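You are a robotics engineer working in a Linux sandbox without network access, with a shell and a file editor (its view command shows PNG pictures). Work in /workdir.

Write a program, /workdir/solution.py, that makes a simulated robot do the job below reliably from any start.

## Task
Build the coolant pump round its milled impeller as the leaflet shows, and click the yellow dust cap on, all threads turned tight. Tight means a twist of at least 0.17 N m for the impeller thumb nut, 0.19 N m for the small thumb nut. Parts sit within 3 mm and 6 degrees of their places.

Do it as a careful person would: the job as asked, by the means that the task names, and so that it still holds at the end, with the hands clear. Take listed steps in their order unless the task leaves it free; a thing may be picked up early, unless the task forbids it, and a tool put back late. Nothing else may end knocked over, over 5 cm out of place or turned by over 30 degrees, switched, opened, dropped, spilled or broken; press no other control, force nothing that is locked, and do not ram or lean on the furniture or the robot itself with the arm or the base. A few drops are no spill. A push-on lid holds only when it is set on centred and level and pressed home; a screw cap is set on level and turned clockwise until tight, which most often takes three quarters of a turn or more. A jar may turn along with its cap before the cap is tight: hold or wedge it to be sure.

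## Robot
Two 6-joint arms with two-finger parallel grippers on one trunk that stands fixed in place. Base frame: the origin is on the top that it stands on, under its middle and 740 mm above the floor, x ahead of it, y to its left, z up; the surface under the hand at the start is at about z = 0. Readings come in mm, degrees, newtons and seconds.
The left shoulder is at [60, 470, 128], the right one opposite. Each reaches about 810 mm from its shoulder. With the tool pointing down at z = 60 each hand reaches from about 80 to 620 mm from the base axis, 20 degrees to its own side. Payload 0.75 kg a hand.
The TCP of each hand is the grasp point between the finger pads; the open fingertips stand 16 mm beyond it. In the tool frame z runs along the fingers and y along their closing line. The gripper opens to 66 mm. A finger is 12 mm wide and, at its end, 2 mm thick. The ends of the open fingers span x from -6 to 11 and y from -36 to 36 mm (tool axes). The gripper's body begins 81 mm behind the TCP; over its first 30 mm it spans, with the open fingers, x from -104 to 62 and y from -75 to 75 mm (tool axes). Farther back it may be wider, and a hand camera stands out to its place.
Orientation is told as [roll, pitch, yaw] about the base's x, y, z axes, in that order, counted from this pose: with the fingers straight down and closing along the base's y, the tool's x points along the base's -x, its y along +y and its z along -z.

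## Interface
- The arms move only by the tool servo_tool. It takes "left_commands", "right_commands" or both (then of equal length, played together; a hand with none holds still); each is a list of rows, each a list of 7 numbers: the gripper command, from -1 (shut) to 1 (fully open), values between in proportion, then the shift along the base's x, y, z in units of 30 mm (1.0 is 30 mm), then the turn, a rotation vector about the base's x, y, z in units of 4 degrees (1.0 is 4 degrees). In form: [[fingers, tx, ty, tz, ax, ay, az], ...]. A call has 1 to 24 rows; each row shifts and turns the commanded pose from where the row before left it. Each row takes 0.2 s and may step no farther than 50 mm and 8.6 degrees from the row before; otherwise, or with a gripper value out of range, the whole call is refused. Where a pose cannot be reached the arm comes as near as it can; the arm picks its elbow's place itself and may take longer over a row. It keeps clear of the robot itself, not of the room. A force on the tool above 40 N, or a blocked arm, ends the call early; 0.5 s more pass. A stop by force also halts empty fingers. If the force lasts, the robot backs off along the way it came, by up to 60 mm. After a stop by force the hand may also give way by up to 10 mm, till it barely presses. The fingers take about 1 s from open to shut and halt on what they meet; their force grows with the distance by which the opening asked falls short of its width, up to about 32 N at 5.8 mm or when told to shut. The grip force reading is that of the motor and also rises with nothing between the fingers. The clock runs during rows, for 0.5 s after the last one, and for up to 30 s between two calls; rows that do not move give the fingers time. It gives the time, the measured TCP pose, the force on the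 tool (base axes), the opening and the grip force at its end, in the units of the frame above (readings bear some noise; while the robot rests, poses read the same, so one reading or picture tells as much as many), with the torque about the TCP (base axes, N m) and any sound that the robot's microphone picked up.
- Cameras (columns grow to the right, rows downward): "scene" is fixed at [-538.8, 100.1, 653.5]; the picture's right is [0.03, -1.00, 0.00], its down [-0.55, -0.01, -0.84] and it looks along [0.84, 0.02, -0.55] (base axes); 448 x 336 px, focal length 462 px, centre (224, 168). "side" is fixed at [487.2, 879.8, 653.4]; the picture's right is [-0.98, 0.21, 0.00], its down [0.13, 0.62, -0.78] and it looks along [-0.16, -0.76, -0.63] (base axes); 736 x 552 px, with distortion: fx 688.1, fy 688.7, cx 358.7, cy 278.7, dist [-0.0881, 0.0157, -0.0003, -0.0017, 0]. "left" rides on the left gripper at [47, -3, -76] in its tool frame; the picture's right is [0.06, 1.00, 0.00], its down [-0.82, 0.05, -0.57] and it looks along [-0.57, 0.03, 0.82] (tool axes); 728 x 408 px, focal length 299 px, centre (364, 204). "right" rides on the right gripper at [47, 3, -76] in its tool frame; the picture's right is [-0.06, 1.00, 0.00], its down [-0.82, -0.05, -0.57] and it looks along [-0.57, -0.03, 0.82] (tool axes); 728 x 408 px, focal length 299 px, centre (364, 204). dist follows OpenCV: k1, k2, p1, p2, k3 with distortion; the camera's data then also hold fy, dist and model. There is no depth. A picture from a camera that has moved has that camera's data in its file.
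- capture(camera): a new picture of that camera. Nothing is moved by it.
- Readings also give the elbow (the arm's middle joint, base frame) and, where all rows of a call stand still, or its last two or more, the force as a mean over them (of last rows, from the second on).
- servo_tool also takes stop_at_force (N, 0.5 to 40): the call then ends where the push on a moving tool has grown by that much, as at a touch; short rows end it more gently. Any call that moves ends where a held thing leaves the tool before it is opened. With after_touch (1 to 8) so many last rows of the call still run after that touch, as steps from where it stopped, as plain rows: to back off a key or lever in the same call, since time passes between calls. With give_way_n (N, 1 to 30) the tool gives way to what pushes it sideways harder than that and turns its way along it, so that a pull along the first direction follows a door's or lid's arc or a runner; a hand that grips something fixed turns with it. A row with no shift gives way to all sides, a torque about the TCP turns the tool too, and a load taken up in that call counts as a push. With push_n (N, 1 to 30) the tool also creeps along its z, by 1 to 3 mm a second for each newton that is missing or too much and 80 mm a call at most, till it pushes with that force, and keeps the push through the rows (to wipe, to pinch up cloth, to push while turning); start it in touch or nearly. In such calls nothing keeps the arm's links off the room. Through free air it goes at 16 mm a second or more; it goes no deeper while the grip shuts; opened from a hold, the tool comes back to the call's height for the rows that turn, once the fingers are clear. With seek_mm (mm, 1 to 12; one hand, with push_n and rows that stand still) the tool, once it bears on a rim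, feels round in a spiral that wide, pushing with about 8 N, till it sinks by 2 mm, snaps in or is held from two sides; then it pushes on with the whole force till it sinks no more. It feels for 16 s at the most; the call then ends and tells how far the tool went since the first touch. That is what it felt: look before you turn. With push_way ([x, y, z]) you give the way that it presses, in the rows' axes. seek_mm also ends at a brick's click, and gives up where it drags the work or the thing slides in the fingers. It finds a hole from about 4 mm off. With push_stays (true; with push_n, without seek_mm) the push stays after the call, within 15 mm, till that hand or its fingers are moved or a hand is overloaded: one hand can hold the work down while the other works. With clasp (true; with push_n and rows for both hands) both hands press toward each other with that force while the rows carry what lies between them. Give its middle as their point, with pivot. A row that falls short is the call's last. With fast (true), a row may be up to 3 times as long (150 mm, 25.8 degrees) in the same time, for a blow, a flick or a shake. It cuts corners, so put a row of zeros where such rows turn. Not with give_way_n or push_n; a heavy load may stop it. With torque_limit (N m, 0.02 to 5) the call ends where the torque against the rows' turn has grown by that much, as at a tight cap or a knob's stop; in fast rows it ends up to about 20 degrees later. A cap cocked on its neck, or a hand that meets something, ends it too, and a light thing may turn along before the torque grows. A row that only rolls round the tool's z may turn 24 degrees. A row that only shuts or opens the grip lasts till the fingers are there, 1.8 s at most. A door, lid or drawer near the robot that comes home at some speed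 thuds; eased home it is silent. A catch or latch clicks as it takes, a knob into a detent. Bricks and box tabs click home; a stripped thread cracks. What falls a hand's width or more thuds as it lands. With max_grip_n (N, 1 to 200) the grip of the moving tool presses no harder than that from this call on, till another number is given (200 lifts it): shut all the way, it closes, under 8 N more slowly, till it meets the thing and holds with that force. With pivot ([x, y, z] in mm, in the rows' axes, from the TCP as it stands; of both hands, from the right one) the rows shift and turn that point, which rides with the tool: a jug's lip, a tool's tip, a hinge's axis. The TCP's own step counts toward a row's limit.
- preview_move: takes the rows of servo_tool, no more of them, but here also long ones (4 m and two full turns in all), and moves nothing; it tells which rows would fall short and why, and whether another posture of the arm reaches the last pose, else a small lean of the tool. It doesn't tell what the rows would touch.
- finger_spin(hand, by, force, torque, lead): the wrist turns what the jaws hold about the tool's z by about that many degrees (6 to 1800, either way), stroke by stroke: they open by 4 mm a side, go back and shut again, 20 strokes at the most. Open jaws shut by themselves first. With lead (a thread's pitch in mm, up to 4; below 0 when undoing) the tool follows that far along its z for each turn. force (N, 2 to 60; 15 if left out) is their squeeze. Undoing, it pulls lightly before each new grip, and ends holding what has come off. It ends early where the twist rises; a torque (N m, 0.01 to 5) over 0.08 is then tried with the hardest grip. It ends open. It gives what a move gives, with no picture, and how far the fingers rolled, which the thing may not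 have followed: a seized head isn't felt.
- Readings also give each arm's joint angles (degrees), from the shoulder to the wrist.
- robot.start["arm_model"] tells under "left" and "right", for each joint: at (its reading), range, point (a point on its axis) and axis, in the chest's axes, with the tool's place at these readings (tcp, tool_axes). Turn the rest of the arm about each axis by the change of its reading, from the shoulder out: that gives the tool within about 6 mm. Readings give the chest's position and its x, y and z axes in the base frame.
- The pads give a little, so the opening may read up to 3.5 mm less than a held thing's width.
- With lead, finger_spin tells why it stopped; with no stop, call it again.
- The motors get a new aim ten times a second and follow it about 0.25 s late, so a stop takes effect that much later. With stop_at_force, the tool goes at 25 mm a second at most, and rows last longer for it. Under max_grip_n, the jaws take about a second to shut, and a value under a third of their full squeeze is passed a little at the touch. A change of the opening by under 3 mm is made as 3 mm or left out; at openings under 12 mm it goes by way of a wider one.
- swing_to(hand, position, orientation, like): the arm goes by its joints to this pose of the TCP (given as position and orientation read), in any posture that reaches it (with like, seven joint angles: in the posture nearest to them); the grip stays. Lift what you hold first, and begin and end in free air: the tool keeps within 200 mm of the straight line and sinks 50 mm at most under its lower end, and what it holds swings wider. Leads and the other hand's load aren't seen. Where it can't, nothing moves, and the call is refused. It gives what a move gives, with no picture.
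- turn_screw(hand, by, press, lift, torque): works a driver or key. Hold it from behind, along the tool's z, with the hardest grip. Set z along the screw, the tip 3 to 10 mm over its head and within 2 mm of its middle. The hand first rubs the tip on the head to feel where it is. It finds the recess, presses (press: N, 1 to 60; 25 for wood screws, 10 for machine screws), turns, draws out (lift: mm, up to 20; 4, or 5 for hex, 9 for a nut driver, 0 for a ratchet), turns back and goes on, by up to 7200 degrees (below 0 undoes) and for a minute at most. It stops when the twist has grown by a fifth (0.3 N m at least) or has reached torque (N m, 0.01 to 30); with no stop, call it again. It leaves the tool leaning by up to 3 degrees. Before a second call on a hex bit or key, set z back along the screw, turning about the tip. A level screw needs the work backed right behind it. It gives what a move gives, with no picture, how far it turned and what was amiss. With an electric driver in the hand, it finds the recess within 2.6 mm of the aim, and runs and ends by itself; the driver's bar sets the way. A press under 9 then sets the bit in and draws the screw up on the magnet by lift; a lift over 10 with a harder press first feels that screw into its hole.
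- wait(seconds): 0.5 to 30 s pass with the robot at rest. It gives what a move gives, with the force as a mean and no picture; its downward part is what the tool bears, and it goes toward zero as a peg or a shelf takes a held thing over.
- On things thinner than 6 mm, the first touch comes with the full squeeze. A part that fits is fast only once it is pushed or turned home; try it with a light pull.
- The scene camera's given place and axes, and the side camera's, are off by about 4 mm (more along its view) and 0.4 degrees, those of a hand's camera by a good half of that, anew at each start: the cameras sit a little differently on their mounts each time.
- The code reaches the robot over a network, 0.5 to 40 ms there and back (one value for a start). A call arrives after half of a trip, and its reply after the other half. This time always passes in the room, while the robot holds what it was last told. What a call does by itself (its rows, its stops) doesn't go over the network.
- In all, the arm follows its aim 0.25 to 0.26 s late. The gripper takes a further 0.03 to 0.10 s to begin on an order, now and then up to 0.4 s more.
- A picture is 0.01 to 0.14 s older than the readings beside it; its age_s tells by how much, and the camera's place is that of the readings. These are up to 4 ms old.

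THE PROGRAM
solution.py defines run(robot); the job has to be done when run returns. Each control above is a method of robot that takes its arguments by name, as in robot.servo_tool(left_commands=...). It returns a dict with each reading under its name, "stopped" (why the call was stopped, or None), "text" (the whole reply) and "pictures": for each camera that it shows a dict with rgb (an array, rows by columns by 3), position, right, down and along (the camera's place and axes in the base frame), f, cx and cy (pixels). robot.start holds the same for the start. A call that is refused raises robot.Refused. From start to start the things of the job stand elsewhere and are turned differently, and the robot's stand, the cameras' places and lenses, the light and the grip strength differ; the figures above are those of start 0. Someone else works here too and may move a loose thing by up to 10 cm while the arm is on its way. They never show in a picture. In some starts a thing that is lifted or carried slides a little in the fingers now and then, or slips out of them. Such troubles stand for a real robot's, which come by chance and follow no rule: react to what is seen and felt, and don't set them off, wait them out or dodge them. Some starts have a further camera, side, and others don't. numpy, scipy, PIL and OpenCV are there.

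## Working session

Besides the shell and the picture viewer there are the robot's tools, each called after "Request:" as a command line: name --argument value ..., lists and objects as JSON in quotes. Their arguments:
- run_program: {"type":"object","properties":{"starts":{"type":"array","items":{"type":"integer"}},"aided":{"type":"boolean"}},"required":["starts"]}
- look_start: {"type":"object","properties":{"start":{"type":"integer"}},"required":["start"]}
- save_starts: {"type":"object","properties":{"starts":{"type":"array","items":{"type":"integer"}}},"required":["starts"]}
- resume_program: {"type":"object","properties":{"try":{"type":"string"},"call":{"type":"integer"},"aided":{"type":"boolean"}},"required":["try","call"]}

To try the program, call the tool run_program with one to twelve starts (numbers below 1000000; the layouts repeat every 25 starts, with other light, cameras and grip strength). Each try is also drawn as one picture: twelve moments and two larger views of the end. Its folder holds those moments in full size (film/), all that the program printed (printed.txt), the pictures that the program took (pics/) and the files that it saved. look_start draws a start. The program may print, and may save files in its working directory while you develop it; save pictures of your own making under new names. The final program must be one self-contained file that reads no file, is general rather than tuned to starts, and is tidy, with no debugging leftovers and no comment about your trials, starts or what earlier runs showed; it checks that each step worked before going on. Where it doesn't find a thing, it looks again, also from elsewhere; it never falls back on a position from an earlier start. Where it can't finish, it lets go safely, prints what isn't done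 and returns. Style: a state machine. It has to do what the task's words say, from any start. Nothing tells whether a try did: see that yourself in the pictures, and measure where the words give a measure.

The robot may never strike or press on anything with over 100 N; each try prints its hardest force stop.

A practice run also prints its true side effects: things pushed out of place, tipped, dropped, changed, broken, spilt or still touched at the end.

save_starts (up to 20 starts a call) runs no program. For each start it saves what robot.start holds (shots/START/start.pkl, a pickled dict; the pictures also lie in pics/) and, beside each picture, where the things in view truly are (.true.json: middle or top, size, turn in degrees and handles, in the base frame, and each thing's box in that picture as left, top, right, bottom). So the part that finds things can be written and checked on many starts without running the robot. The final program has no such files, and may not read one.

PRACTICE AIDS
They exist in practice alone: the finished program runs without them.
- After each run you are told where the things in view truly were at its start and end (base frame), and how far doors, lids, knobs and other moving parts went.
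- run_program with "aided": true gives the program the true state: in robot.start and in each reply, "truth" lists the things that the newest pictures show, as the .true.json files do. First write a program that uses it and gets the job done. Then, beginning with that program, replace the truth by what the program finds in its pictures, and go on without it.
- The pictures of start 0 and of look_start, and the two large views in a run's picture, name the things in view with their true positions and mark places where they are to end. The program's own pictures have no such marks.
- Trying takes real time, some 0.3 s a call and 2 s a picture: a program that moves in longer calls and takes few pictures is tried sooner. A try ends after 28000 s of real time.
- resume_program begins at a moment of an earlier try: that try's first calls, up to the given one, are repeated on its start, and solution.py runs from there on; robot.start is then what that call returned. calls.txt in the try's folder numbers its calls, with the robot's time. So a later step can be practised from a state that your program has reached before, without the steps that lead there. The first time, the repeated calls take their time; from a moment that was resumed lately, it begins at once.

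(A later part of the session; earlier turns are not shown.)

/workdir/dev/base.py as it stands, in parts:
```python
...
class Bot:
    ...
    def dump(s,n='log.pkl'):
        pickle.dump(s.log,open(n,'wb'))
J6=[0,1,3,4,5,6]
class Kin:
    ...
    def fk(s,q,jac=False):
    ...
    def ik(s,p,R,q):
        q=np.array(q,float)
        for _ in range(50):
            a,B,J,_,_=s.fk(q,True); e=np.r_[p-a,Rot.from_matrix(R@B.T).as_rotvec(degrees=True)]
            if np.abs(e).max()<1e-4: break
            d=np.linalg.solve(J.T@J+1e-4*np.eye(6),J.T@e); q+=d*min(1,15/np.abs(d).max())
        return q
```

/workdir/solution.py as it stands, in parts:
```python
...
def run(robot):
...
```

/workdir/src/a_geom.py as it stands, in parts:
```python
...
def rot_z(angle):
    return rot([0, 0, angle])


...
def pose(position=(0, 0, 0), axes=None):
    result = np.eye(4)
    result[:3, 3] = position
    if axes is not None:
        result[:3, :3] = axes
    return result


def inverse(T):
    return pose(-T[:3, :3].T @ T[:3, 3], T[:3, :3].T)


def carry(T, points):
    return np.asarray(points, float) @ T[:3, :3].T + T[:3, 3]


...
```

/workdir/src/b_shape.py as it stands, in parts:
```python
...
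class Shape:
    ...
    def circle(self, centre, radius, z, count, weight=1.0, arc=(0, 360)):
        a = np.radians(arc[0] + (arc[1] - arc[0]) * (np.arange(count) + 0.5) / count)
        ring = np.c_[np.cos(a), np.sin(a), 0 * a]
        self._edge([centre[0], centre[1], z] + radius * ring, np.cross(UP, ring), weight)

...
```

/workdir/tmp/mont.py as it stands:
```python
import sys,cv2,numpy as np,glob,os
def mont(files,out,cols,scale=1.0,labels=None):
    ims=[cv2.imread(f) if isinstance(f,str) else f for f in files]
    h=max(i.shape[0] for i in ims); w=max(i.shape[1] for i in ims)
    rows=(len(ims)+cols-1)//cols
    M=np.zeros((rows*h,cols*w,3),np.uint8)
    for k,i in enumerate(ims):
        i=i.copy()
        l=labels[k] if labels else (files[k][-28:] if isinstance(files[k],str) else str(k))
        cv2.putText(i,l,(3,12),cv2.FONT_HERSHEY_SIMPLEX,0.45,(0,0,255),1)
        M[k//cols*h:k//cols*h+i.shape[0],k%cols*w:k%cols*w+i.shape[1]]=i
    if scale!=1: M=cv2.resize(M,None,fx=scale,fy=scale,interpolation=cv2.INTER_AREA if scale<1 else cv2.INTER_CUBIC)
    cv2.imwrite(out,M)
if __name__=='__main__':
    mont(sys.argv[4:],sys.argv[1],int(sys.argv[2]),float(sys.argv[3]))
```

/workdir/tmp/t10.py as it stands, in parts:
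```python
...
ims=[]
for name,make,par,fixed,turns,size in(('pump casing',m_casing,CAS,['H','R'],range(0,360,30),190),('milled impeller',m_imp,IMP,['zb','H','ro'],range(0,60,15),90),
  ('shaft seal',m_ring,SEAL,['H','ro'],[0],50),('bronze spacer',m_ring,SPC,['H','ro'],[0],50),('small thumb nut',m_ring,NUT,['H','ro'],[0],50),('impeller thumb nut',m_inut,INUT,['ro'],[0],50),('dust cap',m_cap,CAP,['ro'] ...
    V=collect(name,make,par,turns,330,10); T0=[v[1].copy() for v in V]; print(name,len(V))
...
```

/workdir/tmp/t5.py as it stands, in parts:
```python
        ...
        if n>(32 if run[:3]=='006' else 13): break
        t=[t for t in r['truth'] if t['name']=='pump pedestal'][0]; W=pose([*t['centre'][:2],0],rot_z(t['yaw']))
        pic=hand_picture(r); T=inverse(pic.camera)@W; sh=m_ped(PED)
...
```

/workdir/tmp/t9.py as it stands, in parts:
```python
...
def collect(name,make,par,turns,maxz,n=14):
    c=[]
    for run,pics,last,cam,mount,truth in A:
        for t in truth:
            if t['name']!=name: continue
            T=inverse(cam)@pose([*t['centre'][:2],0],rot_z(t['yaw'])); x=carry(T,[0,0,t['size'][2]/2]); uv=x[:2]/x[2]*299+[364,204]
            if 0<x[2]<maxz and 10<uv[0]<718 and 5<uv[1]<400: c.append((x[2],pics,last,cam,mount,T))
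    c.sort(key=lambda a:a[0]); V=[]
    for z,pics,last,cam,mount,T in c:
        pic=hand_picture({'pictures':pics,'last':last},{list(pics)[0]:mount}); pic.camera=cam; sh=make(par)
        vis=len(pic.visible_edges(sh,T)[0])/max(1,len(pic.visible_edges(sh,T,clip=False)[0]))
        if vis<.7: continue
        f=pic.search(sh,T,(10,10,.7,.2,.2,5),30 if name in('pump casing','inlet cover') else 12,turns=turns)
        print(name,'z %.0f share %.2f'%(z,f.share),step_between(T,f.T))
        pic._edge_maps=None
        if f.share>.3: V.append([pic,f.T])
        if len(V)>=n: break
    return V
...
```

View /workdir/tmp/a.png

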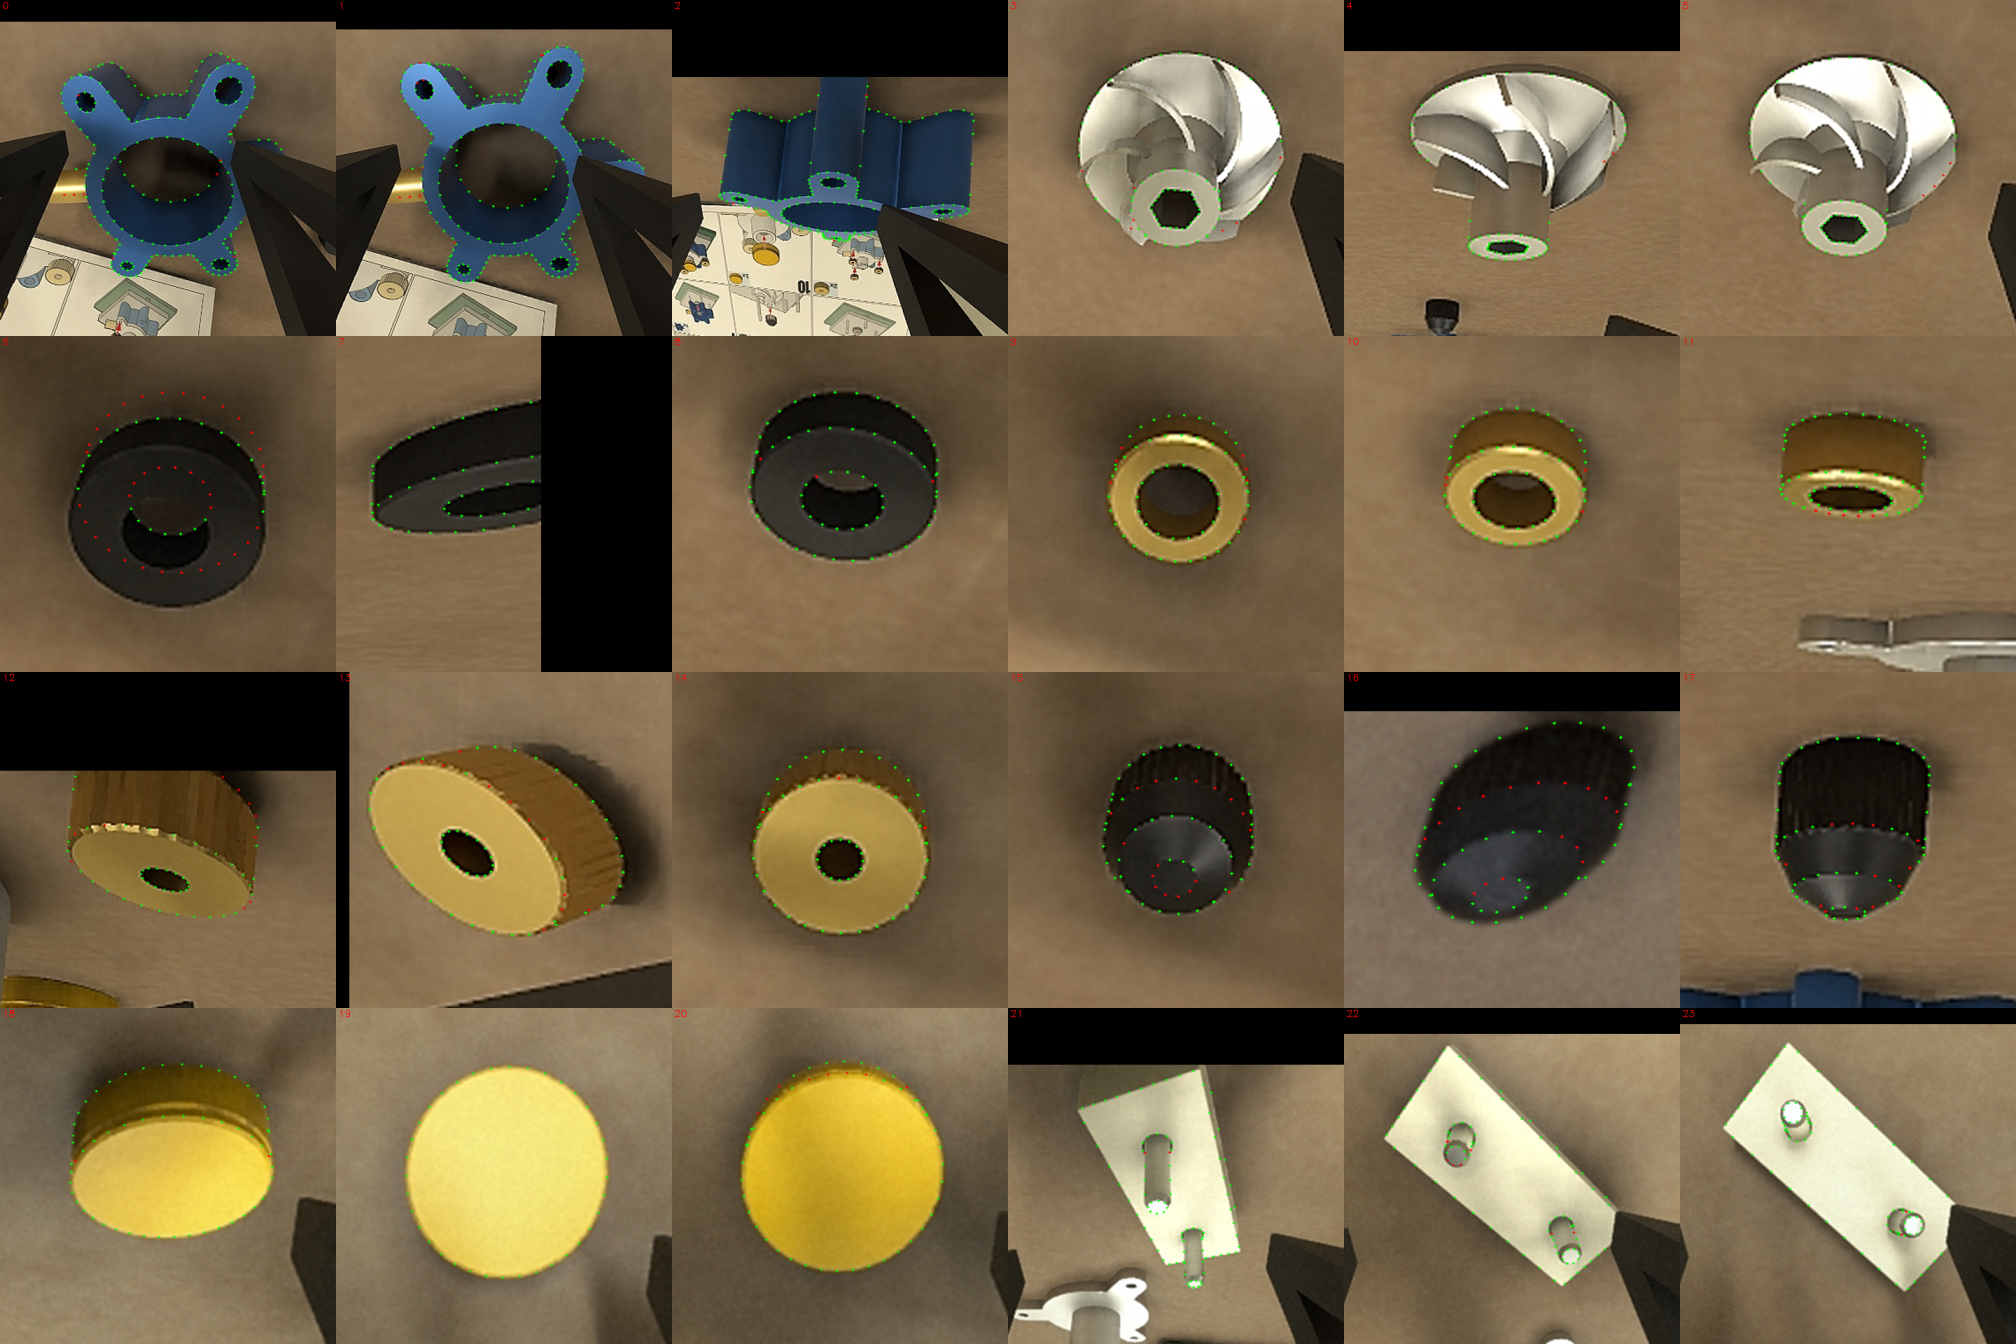

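```bash
cd /workdir; cat > tmp/t11.py <<'E'
exec(open('dev/lib.py').read())
ns={}; exec(open('dev/base.py').read(),ns); Kin=ns['Kin']; J6=ns['J6']
np.set_printoptions(precision=3)
for run in('005_start0','006_start0','006_start4','006_start14'):
    L=pickle.load(open(f'runs/{run}/log.pkl','rb')); st=pickle.load(open(f"shots/{run.split('start')[1]}/start.pkl",'rb'))
    for h in('left','right'):
        K=Kin(st,h); E=[];Tq=[]
        for tag,r in L:
            if tag!='servo' or r.get('hand')!=h: continue
            if 'short' in r['text'] or r['stopped']: print('short at',len(E)); break
            q=np.array(r[h+'_joint angles'])[J6]; qc=K.ik(*r['cmd'][h],q); p,R,J,A,P=K.fk(q,True)
            F=np.array(r[h+'_ft_force']); M=np.array(r[h+'_wrist_torque'])
            tau=(np.cross(A,p-P)@F)/1000+A@M
            E.append(qc-q); Tq.append(tau)
        if len(E)<6: continue
        E=np.array(E);Tq=np.array(Tq); print(run,h,len(E))
        o=[]
        for j in range(6):
            c=np.polyfit(Tq[:,j],E[:,j],1); o.append([c[0],c[1],np.std(E[:,j]-np.polyval(c,Tq[:,j])),np.percentile(Tq[:,j],5),np.percentile(Tq[:,j],95),np.percentile(E[:,j],5),np.percentile(E[:,j],95)])
        print(np.array(o).T)
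    del L
E
python3 tmp/t11.py
```

```text
005_start0 left 111
[[-0.372 -0.013 -0.134  0.094  0.12  -3.154]
 [ 0.358 -0.11  -0.258 -0.711 -0.208  0.329]
 [ 0.113  0.58   0.164  0.134  0.183  0.204]
 [-0.462 -1.635 -3.971 -0.264 -2.499 -0.046]
 [ 0.521  2.204  4.548  0.199  2.498  0.049]
 [ 0.103 -1.201 -0.89  -0.937 -0.545  0.067]
 [ 0.61   0.859  0.337 -0.433  0.199  0.802]]
short at 47
006_start0 left 47
[[-0.214  0.464 -0.121 -0.381  0.071 -4.388]
 [ 0.06  -0.994 -0.448 -0.068 -0.061  0.192]
 [ 0.231  0.933  0.417  0.378  0.553  0.31 ]
 [-0.912 -0.391 -4.367 -0.271 -3.067 -0.058]
 [ 1.054  2.195  4.801  0.237  3.727  0.044]
 [-0.266 -2.051 -1.632 -0.599 -0.879 -0.321]
 [ 0.561  0.648  0.432  0.459  0.882  0.843]]
006_start0 right 29
[[-0.035  0.336 -0.168 -0.626  0.075 -1.964]
 [-0.149 -1.139 -0.82   0.179  0.01  -0.064]
 [ 0.211  1.02   0.652  0.573  0.753  0.294]
 [-1.587 -1.588 -5.634 -0.686 -4.809 -0.068]
 [ 1.606  3.596  6.023  0.441  4.663  0.063]
 [-0.44  -2.773 -2.247 -0.749 -1.458 -0.419]
 [ 0.266  0.701  0.688  1.146  1.165  0.46 ]]
006_start4 left 43
[[-0.007  0.285 -0.102  0.057  0.014 -1.926]
 [ 0.138 -1.005 -1.021 -0.123  0.182  0.25 ]
 [ 0.255  0.709  0.578  0.41   0.511  0.444]
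 [-1.185 -0.967 -5.106 -0.409 -3.72  -0.042]
 [ 0.466  3.313  5.901  0.362  4.325  0.052]
 [-0.319 -1.821 -2.322 -0.756 -0.638 -0.308]
 [ 0.44   0.673  0.011  0.491  1.092  1.175]]
006_start4 right 27
[[ 0.039  0.204 -0.132  0.607  0.07  -3.541]
 [ 0.201 -0.628 -0.002 -0.093 -0.688  0.177]
 [ 0.259  0.93   0.803  0.471  0.709  0.277]
 [-0.793 -1.754 -4.265 -0.334 -3.038 -0.049]
 [ 0.97   2.211  5.276  0.247  3.356  0.043]
 [-0.287 -1.891 -1.139 -0.741 -1.958 -0.324]
 [ 0.674  0.567  1.624  0.822  0.232  0.639]]
006_start14 left 43
[[ 0.052  0.581 -0.141 -0.237  0.047 -4.882]
 [-0.178 -1.515 -1.497  0.157  1.006  0.173]
 [ 0.256  0.879  0.83   0.317  0.585  0.318]
 [-1.304 -1.33  -5.313 -0.507 -3.852 -0.065]
 [ 0.951  3.203  5.677  0.323  4.592  0.052]
 [-0.67  -2.424 -3.826 -0.344  0.075 -0.391]
 [ 0.18   1.16  -0.369  0.662  2.027  0.809]]
006_start14 right 27
[[-0.066  0.731 -0.087 -0.014 -0.009 -4.566]
 [ 0.257 -1.842 -0.419 -0.179  0.115  0.558]
 [ 0.369  0.74   0.758  0.743  0.802  0.68 ]
 [-1.273 -0.656 -4.838 -0.572 -3.389 -0.077]
 [ 2.35   2.107  4.833  0.379  4.011  0.061]
 [-0.234 -3.119 -1.615 -1.378 -1.036 -0.438]
 [ 0.873  0.05   0.93   0.916  1.378  1.751]]
```

```bash
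cd /workdir; cat > tmp/t12.py <<'E'
exec(open('dev/lib.py').read())
ns={}; exec(open('dev/base.py').read(),ns); Kin=ns['Kin']; J6=ns['J6']
np.set_printoptions(precision=2,formatter={'float':lambda x:'%6.2f'%x})
run='005_start0'
L=pickle.load(open(f'runs/{run}/log.pkl','rb')); st=pickle.load(open(f"shots/0/start.pkl",'rb')); h='left'; K=Kin(st,h); X=[];Y=[]
for i,(tag,r) in enumerate(L):
    if 'left_position' not in r: continue
    if 'cmd' in r: cmd=r['cmd'][h]
    q=np.array(r[h+'_joint angles'])[J6]; qc=K.ik(*cmd,q); p,R,J,A,P=K.fk(q,True)
    F=np.array(r[h+'_ft_force']); M=np.array(r[h+'_wrist_torque']); X.append(qc-q);Y.append(np.r_[F,M])
    if i<75: print(tag[:4],len(r.get('rows',[])),np.round(np.sum(r['rows'],0)[1:4]*30,1) if 'rows' in r else '',qc-q,F,M)
X=np.array(X);Y=np.array(Y)
C=np.linalg.lstsq(np.c_[Y,np.ones(len(Y))],X,rcond=None)[0]; print(C); print(np.std(np.c_[Y,np.ones(len(Y))]@C-X,0),np.std(X,0))
E
python3 tmp/t12.py
```

```text
serv 9 [-88.70 -245.70  26.10] [  0.07  -0.02  -0.05  -0.17   0.08   0.12] [ -1.30  -0.10   1.30] [  0.13   0.01   0.04]
serv 6 [-25.10 -67.40 -85.50] [  0.71   0.81   0.24  -0.69  -0.50   0.26] [  2.70  -0.80   5.30] [  0.33   0.10   0.01]
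serv 1 [  0.00   0.00   0.00] [  0.71   0.71   0.24  -0.69  -0.40   0.26] [  1.70  -1.20   6.30] [  0.34   0.08  -0.01]
serv 1 [  0.00   0.00   0.00] [  0.61   0.71   0.24  -0.69  -0.40   0.26] [  1.20  -0.50   5.00] [  0.30   0.05   0.01]
wait 0  [  0.61   0.61   0.04  -0.69  -0.40   0.26] [  0.40   0.90   3.20] [  0.26   0.03   0.04]
serv 1 [  1.50   0.00   0.00] [  0.43   0.76  -0.17  -0.69  -0.34   0.18] [ -0.40   1.40   2.30] [  0.16   0.00   0.01]
serv 1 [  1.50   0.00   0.00] [  0.25   0.91  -0.38  -0.69  -0.28   0.21] [ -4.10   5.30   0.40] [  0.09  -0.01   0.04]
serv 1 [  1.50   0.00   0.00] [  0.28   0.86  -0.60  -0.69  -0.22   0.23] [ -4.70   6.80  -0.10] [  0.13   0.01   0.01]
serv 1 [  1.50   0.00   0.00] [  0.20   0.82  -0.81  -0.69  -0.16   0.16] [ -8.00   9.40  -4.20] [ -0.02  -0.06   0.02]
serv 1 [  1.50   0.00   0.00] [  0.33   0.87  -0.83  -0.69  -0.10   0.28] [ -7.50  11.70  -5.20] [ -0.19  -0.22   0.02]
serv 1 [  1.50   0.00   0.00] [  0.25   0.93  -0.84  -0.69  -0.04   0.21] [ -9.00  11.40  -5.00] [ -0.23  -0.22   0.01]
serv 1 [ -1.50   0.00   0.00] [  0.43   0.67  -0.63  -0.69  -0.10   0.38] [ -6.50  10.90  -2.60] [  0.01  -0.11  -0.01]
serv 1 [ -1.50   0.00   0.00] [  0.60   0.52  -0.31  -0.69  -0.16   0.56] [ -1.30   3.40   0.00] [ -0.01  -0.09  -0.01]
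serv 1 [ -1.50   0.00   0.00] [  0.68   0.36  -0.10  -0.69  -0.22   0.53] [  0.30   0.30   1.40] [  0.02  -0.03  -0.03]
serv 1 [ -1.50   0.00   0.00] [  0.55   0.21   0.02  -0.69  -0.28   0.51] [  4.30  -4.70   4.30] [  0.12   0.02  -0.04]
serv 1 [ -1.50   0.00   0.00] [  0.53   0.06   0.13  -0.69  -0.34   0.48] [  4.40  -5.80   4.70] [  0.23   0.11  -0.01]
serv 1 [ -1.50   0.00   0.00] [  0.61  -0.09   0.24  -0.69  -0.40   0.56] [  3.90  -6.40   4.70] [  0.22   0.10  -0.03]
serv 1 [ -1.50   0.00   0.00] [  0.59  -0.24   0.24  -0.69  -0.46   0.44] [  4.70  -6.90   2.90] [  0.10   0.04  -0.03]
serv 1 [ -1.50   0.00   0.00] [  0.57  -0.39   0.45  -0.69  -0.52   0.42] [  5.40  -8.20   4.30] [  0.16   0.03  -0.04]
serv 1 [ -1.50   0.00   0.00] [  0.54  -0.54   0.15  -0.69  -0.47   0.50] [  6.40  -9.40   3.80] [  0.29   0.12  -0.01]
serv 1 [ -1.50   0.00   0.00] [  0.52  -0.69   0.16  -0.69  -0.43   0.48] [  6.50  -9.60   3.90] [  0.29   0.15  -0.05]
serv 1 [  1.50   0.00   0.00] [  0.34  -0.54  -0.05  -0.69  -0.37   0.30] [  4.80  -7.40   2.30] [  0.17   0.05  -0.01]
serv 1 [  1.50   0.00   0.00] [  0.27  -0.39  -0.25  -0.69  -0.32   0.22] [  1.80  -3.10   0.50] [  0.12   0.02   0.03]
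serv 1 [  1.50   0.00   0.00] [  0.19  -0.24  -0.46  -0.69  -0.26   0.14] [ -0.60   0.50  -1.90] [  0.09  -0.04   0.00]
serv 1 [  1.50   0.00   0.00] [  0.21  -0.09  -0.56  -0.69  -0.20   0.16] [ -5.50   7.10  -4.70] [ -0.19  -0.19   0.01]
serv 1 [  0.00   1.50   0.00] [  0.10  -0.33  -0.23  -0.69  -0.29   0.05] [ -2.30   1.60  -1.60] [  0.01  -0.07   0.02]
serv 1 [  0.00   1.50   0.00] [  0.19  -0.48   0.11  -0.69  -0.39   0.14] [  3.80  -8.20   3.80] [  0.28   0.09   0.00]
serv 1 [  0.00   1.50   0.00] [  0.18  -0.72   0.34  -0.69  -0.48   0.13] [  5.70 -10.80   3.10] [  0.16   0.07   0.01]
serv 1 [  0.00   1.50   0.00] [  0.16  -0.96   0.27  -0.69  -0.47   0.12] [  6.60 -11.50   2.80] [  0.22   0.09   0.04]
serv 1 [  0.00   1.50   0.00] [  0.25  -1.20   0.50  -0.69  -0.45   0.20] [  6.70 -12.20   3.20] [  0.17   0.04   0.01]
serv 1 [  0.00   1.50   0.00] [  0.14  -1.44   0.33  -0.69  -0.54   0.19] [  7.60 -13.80   3.80] [  0.24   0.14   0.02]
serv 1 [  0.00  -1.50   0.00] [  0.35  -1.20   0.00  -0.69  -0.45   0.30] [  4.60  -7.50   0.10] [  0.22   0.10  -0.03]
serv 1 [  0.00  -1.50   0.00] [  0.46  -0.86  -0.33  -0.69  -0.37   0.42] [  1.50  -2.60  -3.00] [  0.13   0.01  -0.03]
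serv 1 [  0.00  -1.50   0.00] [  0.58  -0.62  -0.66  -0.69  -0.28   0.43] [ -0.80   2.30  -5.40] [  0.01  -0.06  -0.03]
serv 1 [  0.00  -1.50   0.00] [  0.49  -0.38  -0.69  -0.69  -0.19   0.44] [ -1.80   6.00  -5.30] [ -0.11  -0.11  -0.03]
serv 1 [  0.00  -1.50   0.00] [  0.50  -0.13  -0.53  -0.69  -0.09   0.35] [ -3.40   7.60  -5.80] [ -0.21  -0.22  -0.01]
serv 1 [  0.00  -1.50   0.00] [  0.51   0.11  -0.76  -0.69  -0.00   0.36] [ -5.10   9.80  -5.50] [ -0.16  -0.15  -0.03]
serv 1 [  0.00  -1.50   0.00] [  0.52   0.35  -0.80  -0.69  -0.01   0.37] [ -3.80   9.60  -5.20] [ -0.12  -0.13  -0.02]
serv 1 [  0.00  -1.50   0.00] [  0.43   0.60  -0.84  -0.69   0.09   0.38] [ -5.40  11.10  -5.40] [ -0.24  -0.17  -0.05]
serv 1 [  0.00  -1.50   0.00] [  0.53   0.84  -0.99  -0.69   0.19   0.39] [ -7.00  12.40  -5.60] [ -0.24  -0.18  -0.04]
serv 1 [  0.00  -1.50   0.00] [  0.44   0.89  -0.93  -0.69   0.08   0.40] [ -6.40  12.70  -5.70] [ -0.27  -0.18   0.00]
serv 1 [  0.00   1.50   0.00] [  0.33   0.54  -0.49  -0.69  -0.11   0.29] [ -5.30   8.30  -3.00] [ -0.22  -0.18  -0.01]
serv 1 [  0.00   1.50   0.00] [  0.23   0.30  -0.04  -0.69  -0.21   0.18] [ -0.90   1.50   0.20] [ -0.09  -0.09   0.02]
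serv 1 [  0.00   1.50   0.00] [  0.12   0.05   0.20  -0.69  -0.31   0.07] [  0.40  -3.50   3.30] [  0.01   0.02   0.06]
serv 1 [  0.00   1.50   0.00] [  0.11  -0.19   0.34  -0.69  -0.40   0.06] [  3.10  -6.50   5.90] [  0.13   0.07   0.01]
serv 1 [  0.00   0.00   4.00] [  0.21  -0.29  -0.39  -0.69   0.03   0.16] [ -2.40   1.90  -3.70] [ -0.25  -0.18   0.02]
serv 1 [  0.00   0.00   4.00] [  0.31  -0.39  -0.53  -0.69  -0.04   0.16] [ -4.60   5.90  -6.20] [ -0.27  -0.15   0.02]
serv 1 [  0.00   0.00   4.00] [  0.31  -0.47  -0.58  -0.69  -0.10   0.16] [ -4.50   4.60  -6.10] [ -0.23  -0.17   0.02]
serv 1 [  0.00   0.00   4.00] [  0.31  -0.55  -0.65  -0.69  -0.06   0.16] [ -2.10   3.80  -6.70] [ -0.25  -0.17   0.02]
serv 1 [  0.00   0.00   4.00] [  0.31  -0.61  -0.73  -0.69  -0.02   0.16] [ -3.20   2.80  -7.30] [ -0.24  -0.22  -0.01]
serv 1 [  0.00   0.00   4.00] [  0.31  -0.67  -0.92  -0.69   0.13   0.16] [ -2.20   3.80  -6.90] [ -0.26  -0.17   0.02]
serv 1 [  0.00   0.00  -4.00] [  0.31  -0.51  -0.13  -0.69  -0.52   0.16] [  3.70  -4.30   0.90] [  0.27   0.16   0.03]
serv 1 [  0.00   0.00  -4.00] [  0.31  -0.45   0.15  -0.69  -0.36   0.16] [  5.30  -8.10   6.00] [  0.25   0.16  -0.01]
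serv 1 [  0.00   0.00  -4.00] [  0.31  -0.37   0.32  -0.69  -0.40   0.16] [  4.90  -8.20   5.40] [  0.27   0.16   0.03]
serv 1 [  0.00   0.00  -4.00] [  0.31  -0.29   0.27  -0.69  -0.44   0.16] [  5.20  -7.90   4.60] [  0.27   0.16   0.05]
serv 1 [  0.00   0.00  -4.00] [  0.31  -0.19   0.31  -0.69  -0.47   0.16] [  3.90  -6.10   4.60] [  0.29   0.12   0.01]
serv 1 [  0.00   0.00  -4.00] [  0.31  -0.09   0.34  -0.69  -0.50   0.16] [  3.20  -5.90   4.20] [  0.25   0.10  -0.01]
serv 1 [  0.00   0.00  -4.00] [  0.31   0.02   0.25  -0.69  -0.43   0.16] [  2.90  -5.80   4.00] [  0.25   0.11  -0.01]
serv 1 [  0.00   0.00  -4.00] [  0.31   0.14   0.16  -0.69  -0.46   0.16] [  3.50  -4.00   5.10] [  0.25   0.10   0.03]
serv 1 [  0.00   0.00  -4.00] [  0.31   0.28   0.15  -0.69  -0.38   0.16] [  3.20  -5.10   4.70] [  0.28   0.16  -0.03]
serv 1 [  0.00   0.00  -4.00] [  0.31   0.42   0.23  -0.69  -0.50   0.16] [  2.30  -3.50   5.70] [  0.27   0.16   0.04]
serv 1 [  0.00   0.00   4.00] [  0.31   0.28  -0.45  -0.69   0.02   0.16] [ -2.90   5.00  -2.00] [ -0.26  -0.19   0.01]
serv 1 [  0.00   0.00   4.00] [  0.31   0.14  -0.74  -0.79   0.04   0.16] [ -4.80   8.40  -5.30] [ -0.24  -0.18   0.04]
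serv 1 [  0.00   0.00   4.00] [  0.31   0.02  -0.85  -0.79  -0.03   0.16] [ -4.90   6.80  -6.40] [ -0.22  -0.18   0.00]
serv 1 [  0.00   0.00   4.00] [  0.31  -0.09  -0.96  -0.79   0.10   0.16] [ -3.00   5.90  -6.80] [ -0.23  -0.18   0.00]
serv 4 [  0.00   0.00  60.00] [  0.31  -0.59  -0.67  -0.79   0.10   0.16] [ -4.00   4.90  -7.40] [ -0.20  -0.15   0.03]
serv 1 [  0.00   0.00   0.00] [  0.31  -0.59  -0.57  -0.79   0.00   0.16] [ -3.80   4.50  -7.00] [ -0.22  -0.18   0.01]
serv 4 [  0.00   0.00 -60.00] [  0.31  -0.09   0.14  -0.79  -0.40   0.16] [  4.30  -6.60   4.70] [  0.23   0.13   0.00]
serv 1 [  0.00   0.00   0.00] [  0.31  -0.09   0.04  -0.79  -0.30   0.16] [  3.50  -5.90   4.30] [  0.26   0.16   0.03]
serv 4 [  0.00   0.00  60.00] [  0.31  -0.59  -0.87  -0.79   0.20   0.16] [ -2.90   4.80  -7.60] [ -0.21  -0.16   0.02]
serv 1 [  0.00   0.00   0.00] [  0.31  -0.59  -0.77  -0.79   0.10   0.16] [ -2.70   4.70  -6.50] [ -0.27  -0.16  -0.06]
serv 4 [  0.00   0.00 -60.00] [  0.31  -0.09   0.14  -0.79  -0.50   0.16] [  4.40  -7.30   4.90] [  0.25   0.11   0.02]
serv 1 [  0.00   0.00   0.00] [  0.31  -0.09   0.04  -0.79  -0.40   0.16] [  3.90  -6.20   4.10] [  0.29   0.14   0.02]
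serv 4 [  0.00   0.00  60.00] [  0.31  -0.49  -0.67  -0.79   0.20   0.16] [ -4.70   6.00  -7.40] [ -0.23  -0.13   0.04]
serv 1 [  0.00   0.00   0.00] [  0.31  -0.49  -0.57  -0.79   0.00   0.16] [ -4.90   5.60  -7.30] [ -0.25  -0.14  -0.01]
[[  0.10  -0.01  -0.00  -0.04  -0.02   0.04]
 [  0.07   0.12  -0.02  -0.02  -0.00   0.03]
 [  0.01   0.16   0.08  -0.00  -0.02   0.00]
 [ -0.33  -0.13  -0.15   0.95  -0.54  -0.97]
 [  0.50  -0.27  -0.51  -1.16   0.21   1.39]
 [ -0.85   0.49   0.08  -0.27   0.72  -2.51]
 [  0.38  -0.00  -0.23  -0.76  -0.20   0.38]]
[  0.10   0.17   0.14   0.10   0.15   0.17] [  0.17   0.58   0.43   0.14   0.26   0.22]
```

```bash
cd /workdir; cat > tmp/t13.py <<'E'
exec(open('dev/lib.py').read())
import collections
TR={}
for i in range(25):
    th={}
    for f in glob.glob(f'shots/{i}/pics/*.true.json'):
        for t in json.load(open(f))['things']: th[(t['name'],tuple(t['centre']))]=t
    TR[i]=list(th.values())
pickle.dump(TR,open('tmp/truth.pkl','wb'))
S={'L':np.array([60,470]),'R':np.array([60,-470])}
ab={'shaft seal':'seal','bronze spacer':'spc','milled impeller':'imp','pump casing':'cas','inlet cover':'cov','impeller thumb nut':'inut','dust cap':'cap','small thumb nut':'n','dowel holder':'hol'}
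for i,T in TR.items():
    p=[t for t in T if t['name']=='pump pedestal'][0]; l=[t for t in T if t['name']=='leaflet'][0]
    P=pose([*p['centre'][:2],0],rot_z(p['yaw'])); Lf=pose([*l['centre'][:2],0],rot_z(l['yaw']))
    s=f"{i:2d} ped{p['centre'][:2]} lf{carry(inverse(P),l['centre'])[:2].round()} {l['yaw']-p['yaw']:.0f} |"
    for t in sorted(T,key=lambda t:t['name']):
        if t['name'] in ab:
            c=np.array(t['centre'][:2]); s+=f" {ab[t['name']]}:{norm(c-S['L']):.0f}/{norm(c-S['R']):.0f}"
    print(s.replace('.0',''))
im=np.full((1000,1000,3),255,np.uint8); col={'seal':(0,0,0),'spc':(0,120,200),'imp':(150,150,150),'cas':(255,0,0),'cov':(200,0,200),'inut':(80,80,0),'cap':(0,220,220),'n':(0,160,255),'hol':(0,0,255)}
px=lambda c:(int(500-c[1]),int(750-c[0]))
for s in S.values(): cv2.circle(im,px(s),570,(0,200,0),1); cv2.circle(im,px(s),100,(0,200,0),1)
cv2.circle(im,px((0,0)),45,(0,0,0),1)
for i,T in TR.items():
    for t in T:
        if t['name'] in ab: cv2.circle(im,px(t['centre']),5,col[ab[t['name']]],-1); cv2.putText(im,ab[t['name']],px(np.array(t['centre'])+[0,-6,0]),0,.35,col[ab[t['name']]])
        if t['name'] in('leaflet','pump pedestal'):
            a,b=np.array(t['size'][:2])/2; P=pose([*t['centre'][:2],0],rot_z(t['yaw']))
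            cv2.polylines(im,[np.array([px(carry(P,[x,y,0])) for x,y in((a,b),(-a,b),(-a,-b),(a,-b))])],True,(170,170,170))
cv2.imwrite('tmp/a.png',im)
E
python3 tmp/t13.py
```

```text
 0 ped[276, 120] lf[-21. 363.] 0 | spc:443/512 hol:639/328 cap:561/379 inut:408/802 cov:587/460 imp:248/945 cas:578/733 seal:616/859 n:399/541 n:305/655 n:245/695
 1 ped[276, 120] lf[ 49. 361.] -2 | spc:311/927 cap:645/298 inut:297/1016 cov:255/686 imp:369/890 cas:532/905 seal:276/812 n:434/510 n:543/570 n:522/477
 2 ped[276, 49] lf[-98. 336.] 1 | spc:317/858 hol:658/291 cap:739/211 inut:341/699 cov:562/393 imp:272/813 cas:562/725 seal:332/648 n:405/547 n:410/530 n:657/567
 3 ped[276, 50] lf[-109.  287.] -10 | spc:560/599 hol:591/365 cap:637/329 inut:363/849 cov:738/273 imp:519/860 cas:469/740 seal:268/904 n:689/255 n:389/571 n:820/165
 4 ped[276, 49] lf[-30. 389.] -1 | spc:311/763 hol:565/375 cap:652/288 inut:236/744 cov:625/365 imp:623/805 cas:462/789 seal:417/523 n:340/686 n:773/290 n:472/476Traceback (most recent call last):
  File "/workdir/tmp/t13.py", line 13, in <module>
    p=[t for t in T if t['name']=='pump pedestal'][0]; l=[t for t in T if t['name']=='leaflet'][0]
      ~~~~~~~~~~~~~~~~~~~~~~~~~~~~~~~~~~~~~~~~~~~~^^^
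IndexError: list index out of range
```

View /workdir/tmp/a.png

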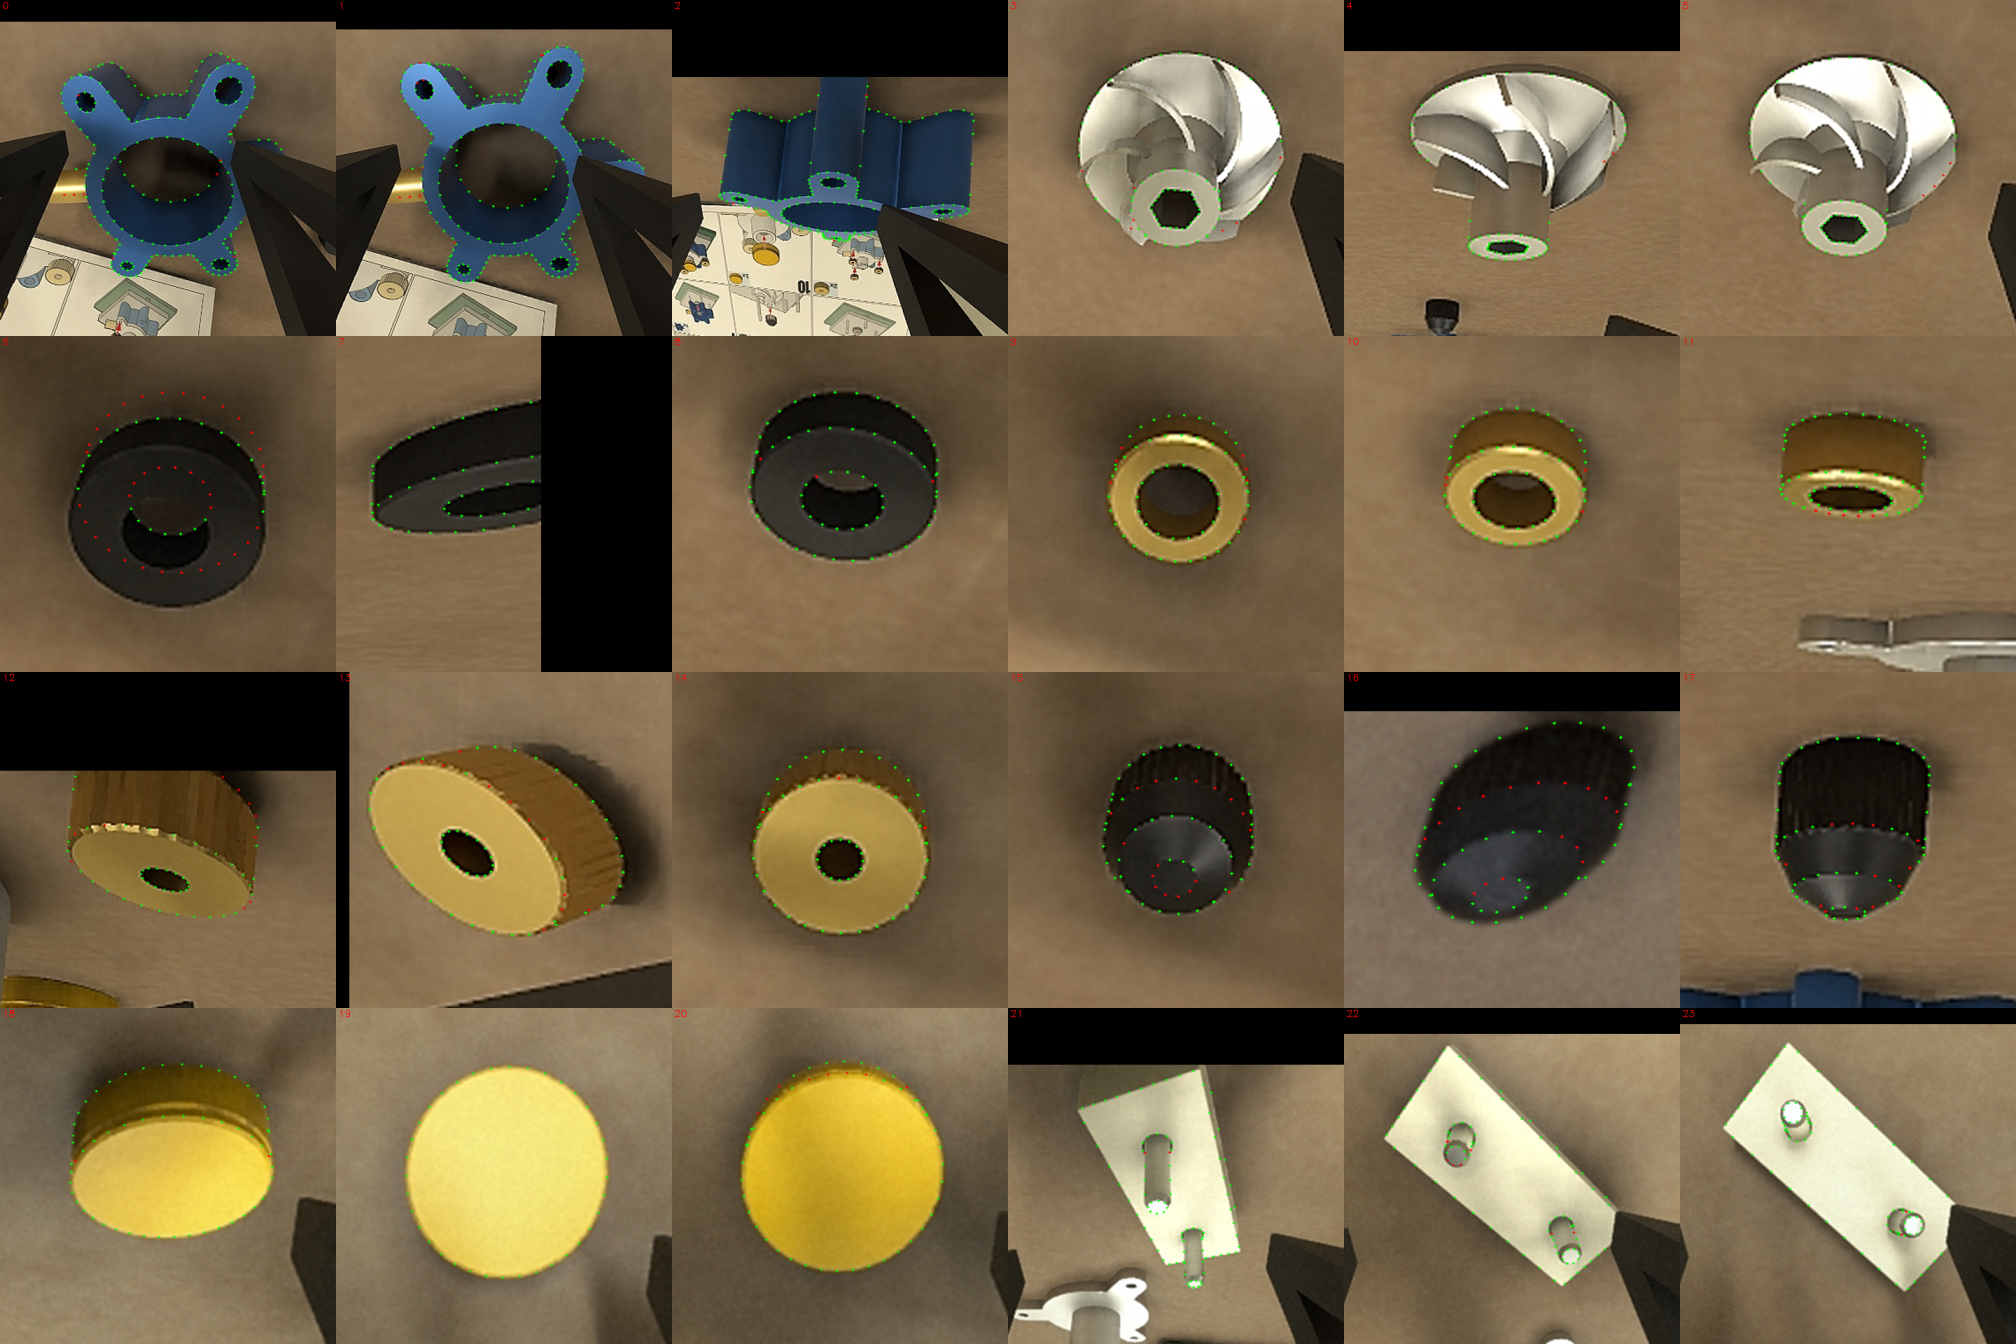

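```bash
cd /workdir; sed -i "s/p=\[t for t in T if t\['name'\]=='pump pedestal'\]\[0\];/p=([t for t in T if t['name']=='pump pedestal']+[dict(centre=[0,0],yaw=0)])[0];/" tmp/t13.py; python3 tmp/t13.py | tail -20
```

```text
 5 ped[0, 0] lf[ 587. -129.] -141 | spc:360/716 cap:720/287 inut:505/846 cov:650/348 imp:522/959 cas:518/710 seal:398/561 n:704/249 n:335/624 n:842/140
 6 ped[240, 14] lf[-96. 321.] 7 | spc:301/701 cap:832/150 inut:227/720 cov:670/320 imp:511/896 cas:338/918 seal:461/738 n:749/192 n:357/631 n:399/689
 7 ped[276, 49] lf[-26. 383.] -1 | hol:654/286 cap:581/378 inut:450/733 cov:661/379 imp:495/974 cas:585/710 seal:384/810 n:596/488 n:738/204 n:684/290
 8 ped[276, 120] lf[-57. 385.] 3 | spc:453/980 hol:645/299 cap:577/371 inut:398/845 cov:588/409 imp:223/758 cas:544/764 seal:384/754 n:369/571 n:273/684 n:532/568
 9 ped[276, 120] lf[ 49. 325.] -1 | spc:215/895 cap:393/555 inut:584/879 cov:737/229 imp:305/998 cas:438/770 seal:442/1034 n:281/731 n:492/472 n:527/488
10 ped[276, 49] lf[-65. 392.] -2 | spc:421/814 hol:702/252 cap:521/426 inut:351/738 cov:674/471 imp:329/855 cas:633/715 seal:344/636 n:420/759 n:697/272 n:370/584
11 ped[276, 120] lf[-100.  393.] -1 | spc:255/979 hol:506/446 cap:387/558 inut:408/938 cov:600/541 imp:582/903 cas:520/756 seal:347/910 n:468/514 n:582/365 n:730/258
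12 ped[276, 50] lf[-13. 370.] -3 | spc:245/865 hol:587/353 cap:691/275 inut:634/572 cov:707/281 imp:378/778 cas:501/729 seal:354/626 n:637/425 n:279/665 n:610/399
13 ped[276, 49] lf[-40. 349.] -8 | spc:352/879 hol:633/313 cap:703/237 inut:581/895 cov:619/385 imp:359/741 cas:525/717 seal:470/872 n:747/238 n:602/509 n:463/481
14 ped[205, -21] lf[-135.  385.] 0 | spc:291/655 hol:692/257 cap:802/138 inut:678/419 cov:759/226 imp:388/715 cas:541/667 seal:450/492 n:284/738 n:641/350 n:846/199
15 ped[310, 80] lf[-58. 355.] 2 | spc:353/589 hol:756/293 cap:597/492 inut:167/793 cov:480/479 imp:253/747 cas:448/845 seal:305/843 n:625/545 n:343/604 n:861/381
16 ped[310, 80] lf[-13. 381.] 0 | spc:238/749 hol:765/260 cap:803/380 inut:455/1016 cov:602/413 imp:301/640 cas:390/887 seal:458/520 n:423/526 n:521/764 n:641/535
17 ped[276, 120] lf[ 68. 355.] -6 | spc:280/780 hol:623/332 cap:464/496 inut:591/728 cov:589/441 imp:523/984 cas:180/797 seal:302/675 n:580/360 n:547/427 n:653/288
18 ped[276, 120] lf[ 49. 330.] -4 | spc:235/792 hol:579/366 cap:424/534 inut:430/771 cov:544/445 imp:440/938 cas:342/1029 seal:524/595 n:296/734 n:444/552 n:654/290
19 ped[276, 49] lf[-100.  315.] -3 | spc:372/574 hol:658/288 cap:690/328 inut:587/868 cov:557/402 imp:371/821 cas:510/740 seal:604/455 n:245/714 n:349/702 n:571/369
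20 ped[276, 120] lf[ 96. 320.] -11 | spc:391/882 hol:591/349 cap:714/234 inut:553/566 cov:516/462 imp:453/964 cas:540/806 seal:352/786 n:294/776 n:298/652 n:659/303
21 ped[0, 0] lf[ 559. -198.] -138 | spc:289/900 hol:767/173 cap:645/386 inut:469/810 cov:670/306 imp:431/738 cas:603/655 seal:380/569 n:499/445 n:382/670 n:824/164
22 ped[276, 50] lf[-33. 373.] -1 | spc:436/857 hol:569/371 cap:751/189 inut:322/917 cov:723/290 imp:241/802 cas:435/738 seal:528/836 n:351/658 n:610/440 n:580/412
23 ped[310, 80] lf[  9. 380.] 0 | spc:268/911 hol:759/265 cap:651/583 inut:294/695 cov:602/444 imp:153/828 cas:428/822 seal:389/972 n:501/472 n:346/720 n:785/393
24 ped[310, 80] lf[127. 368.] 2 | spc:339/649 hol:784/330 cap:905/482 inut:356/710 cov:616/437 imp:292/874 cas:508/872 seal:407/575 n:751/533 n:499/737 n:259/715
```

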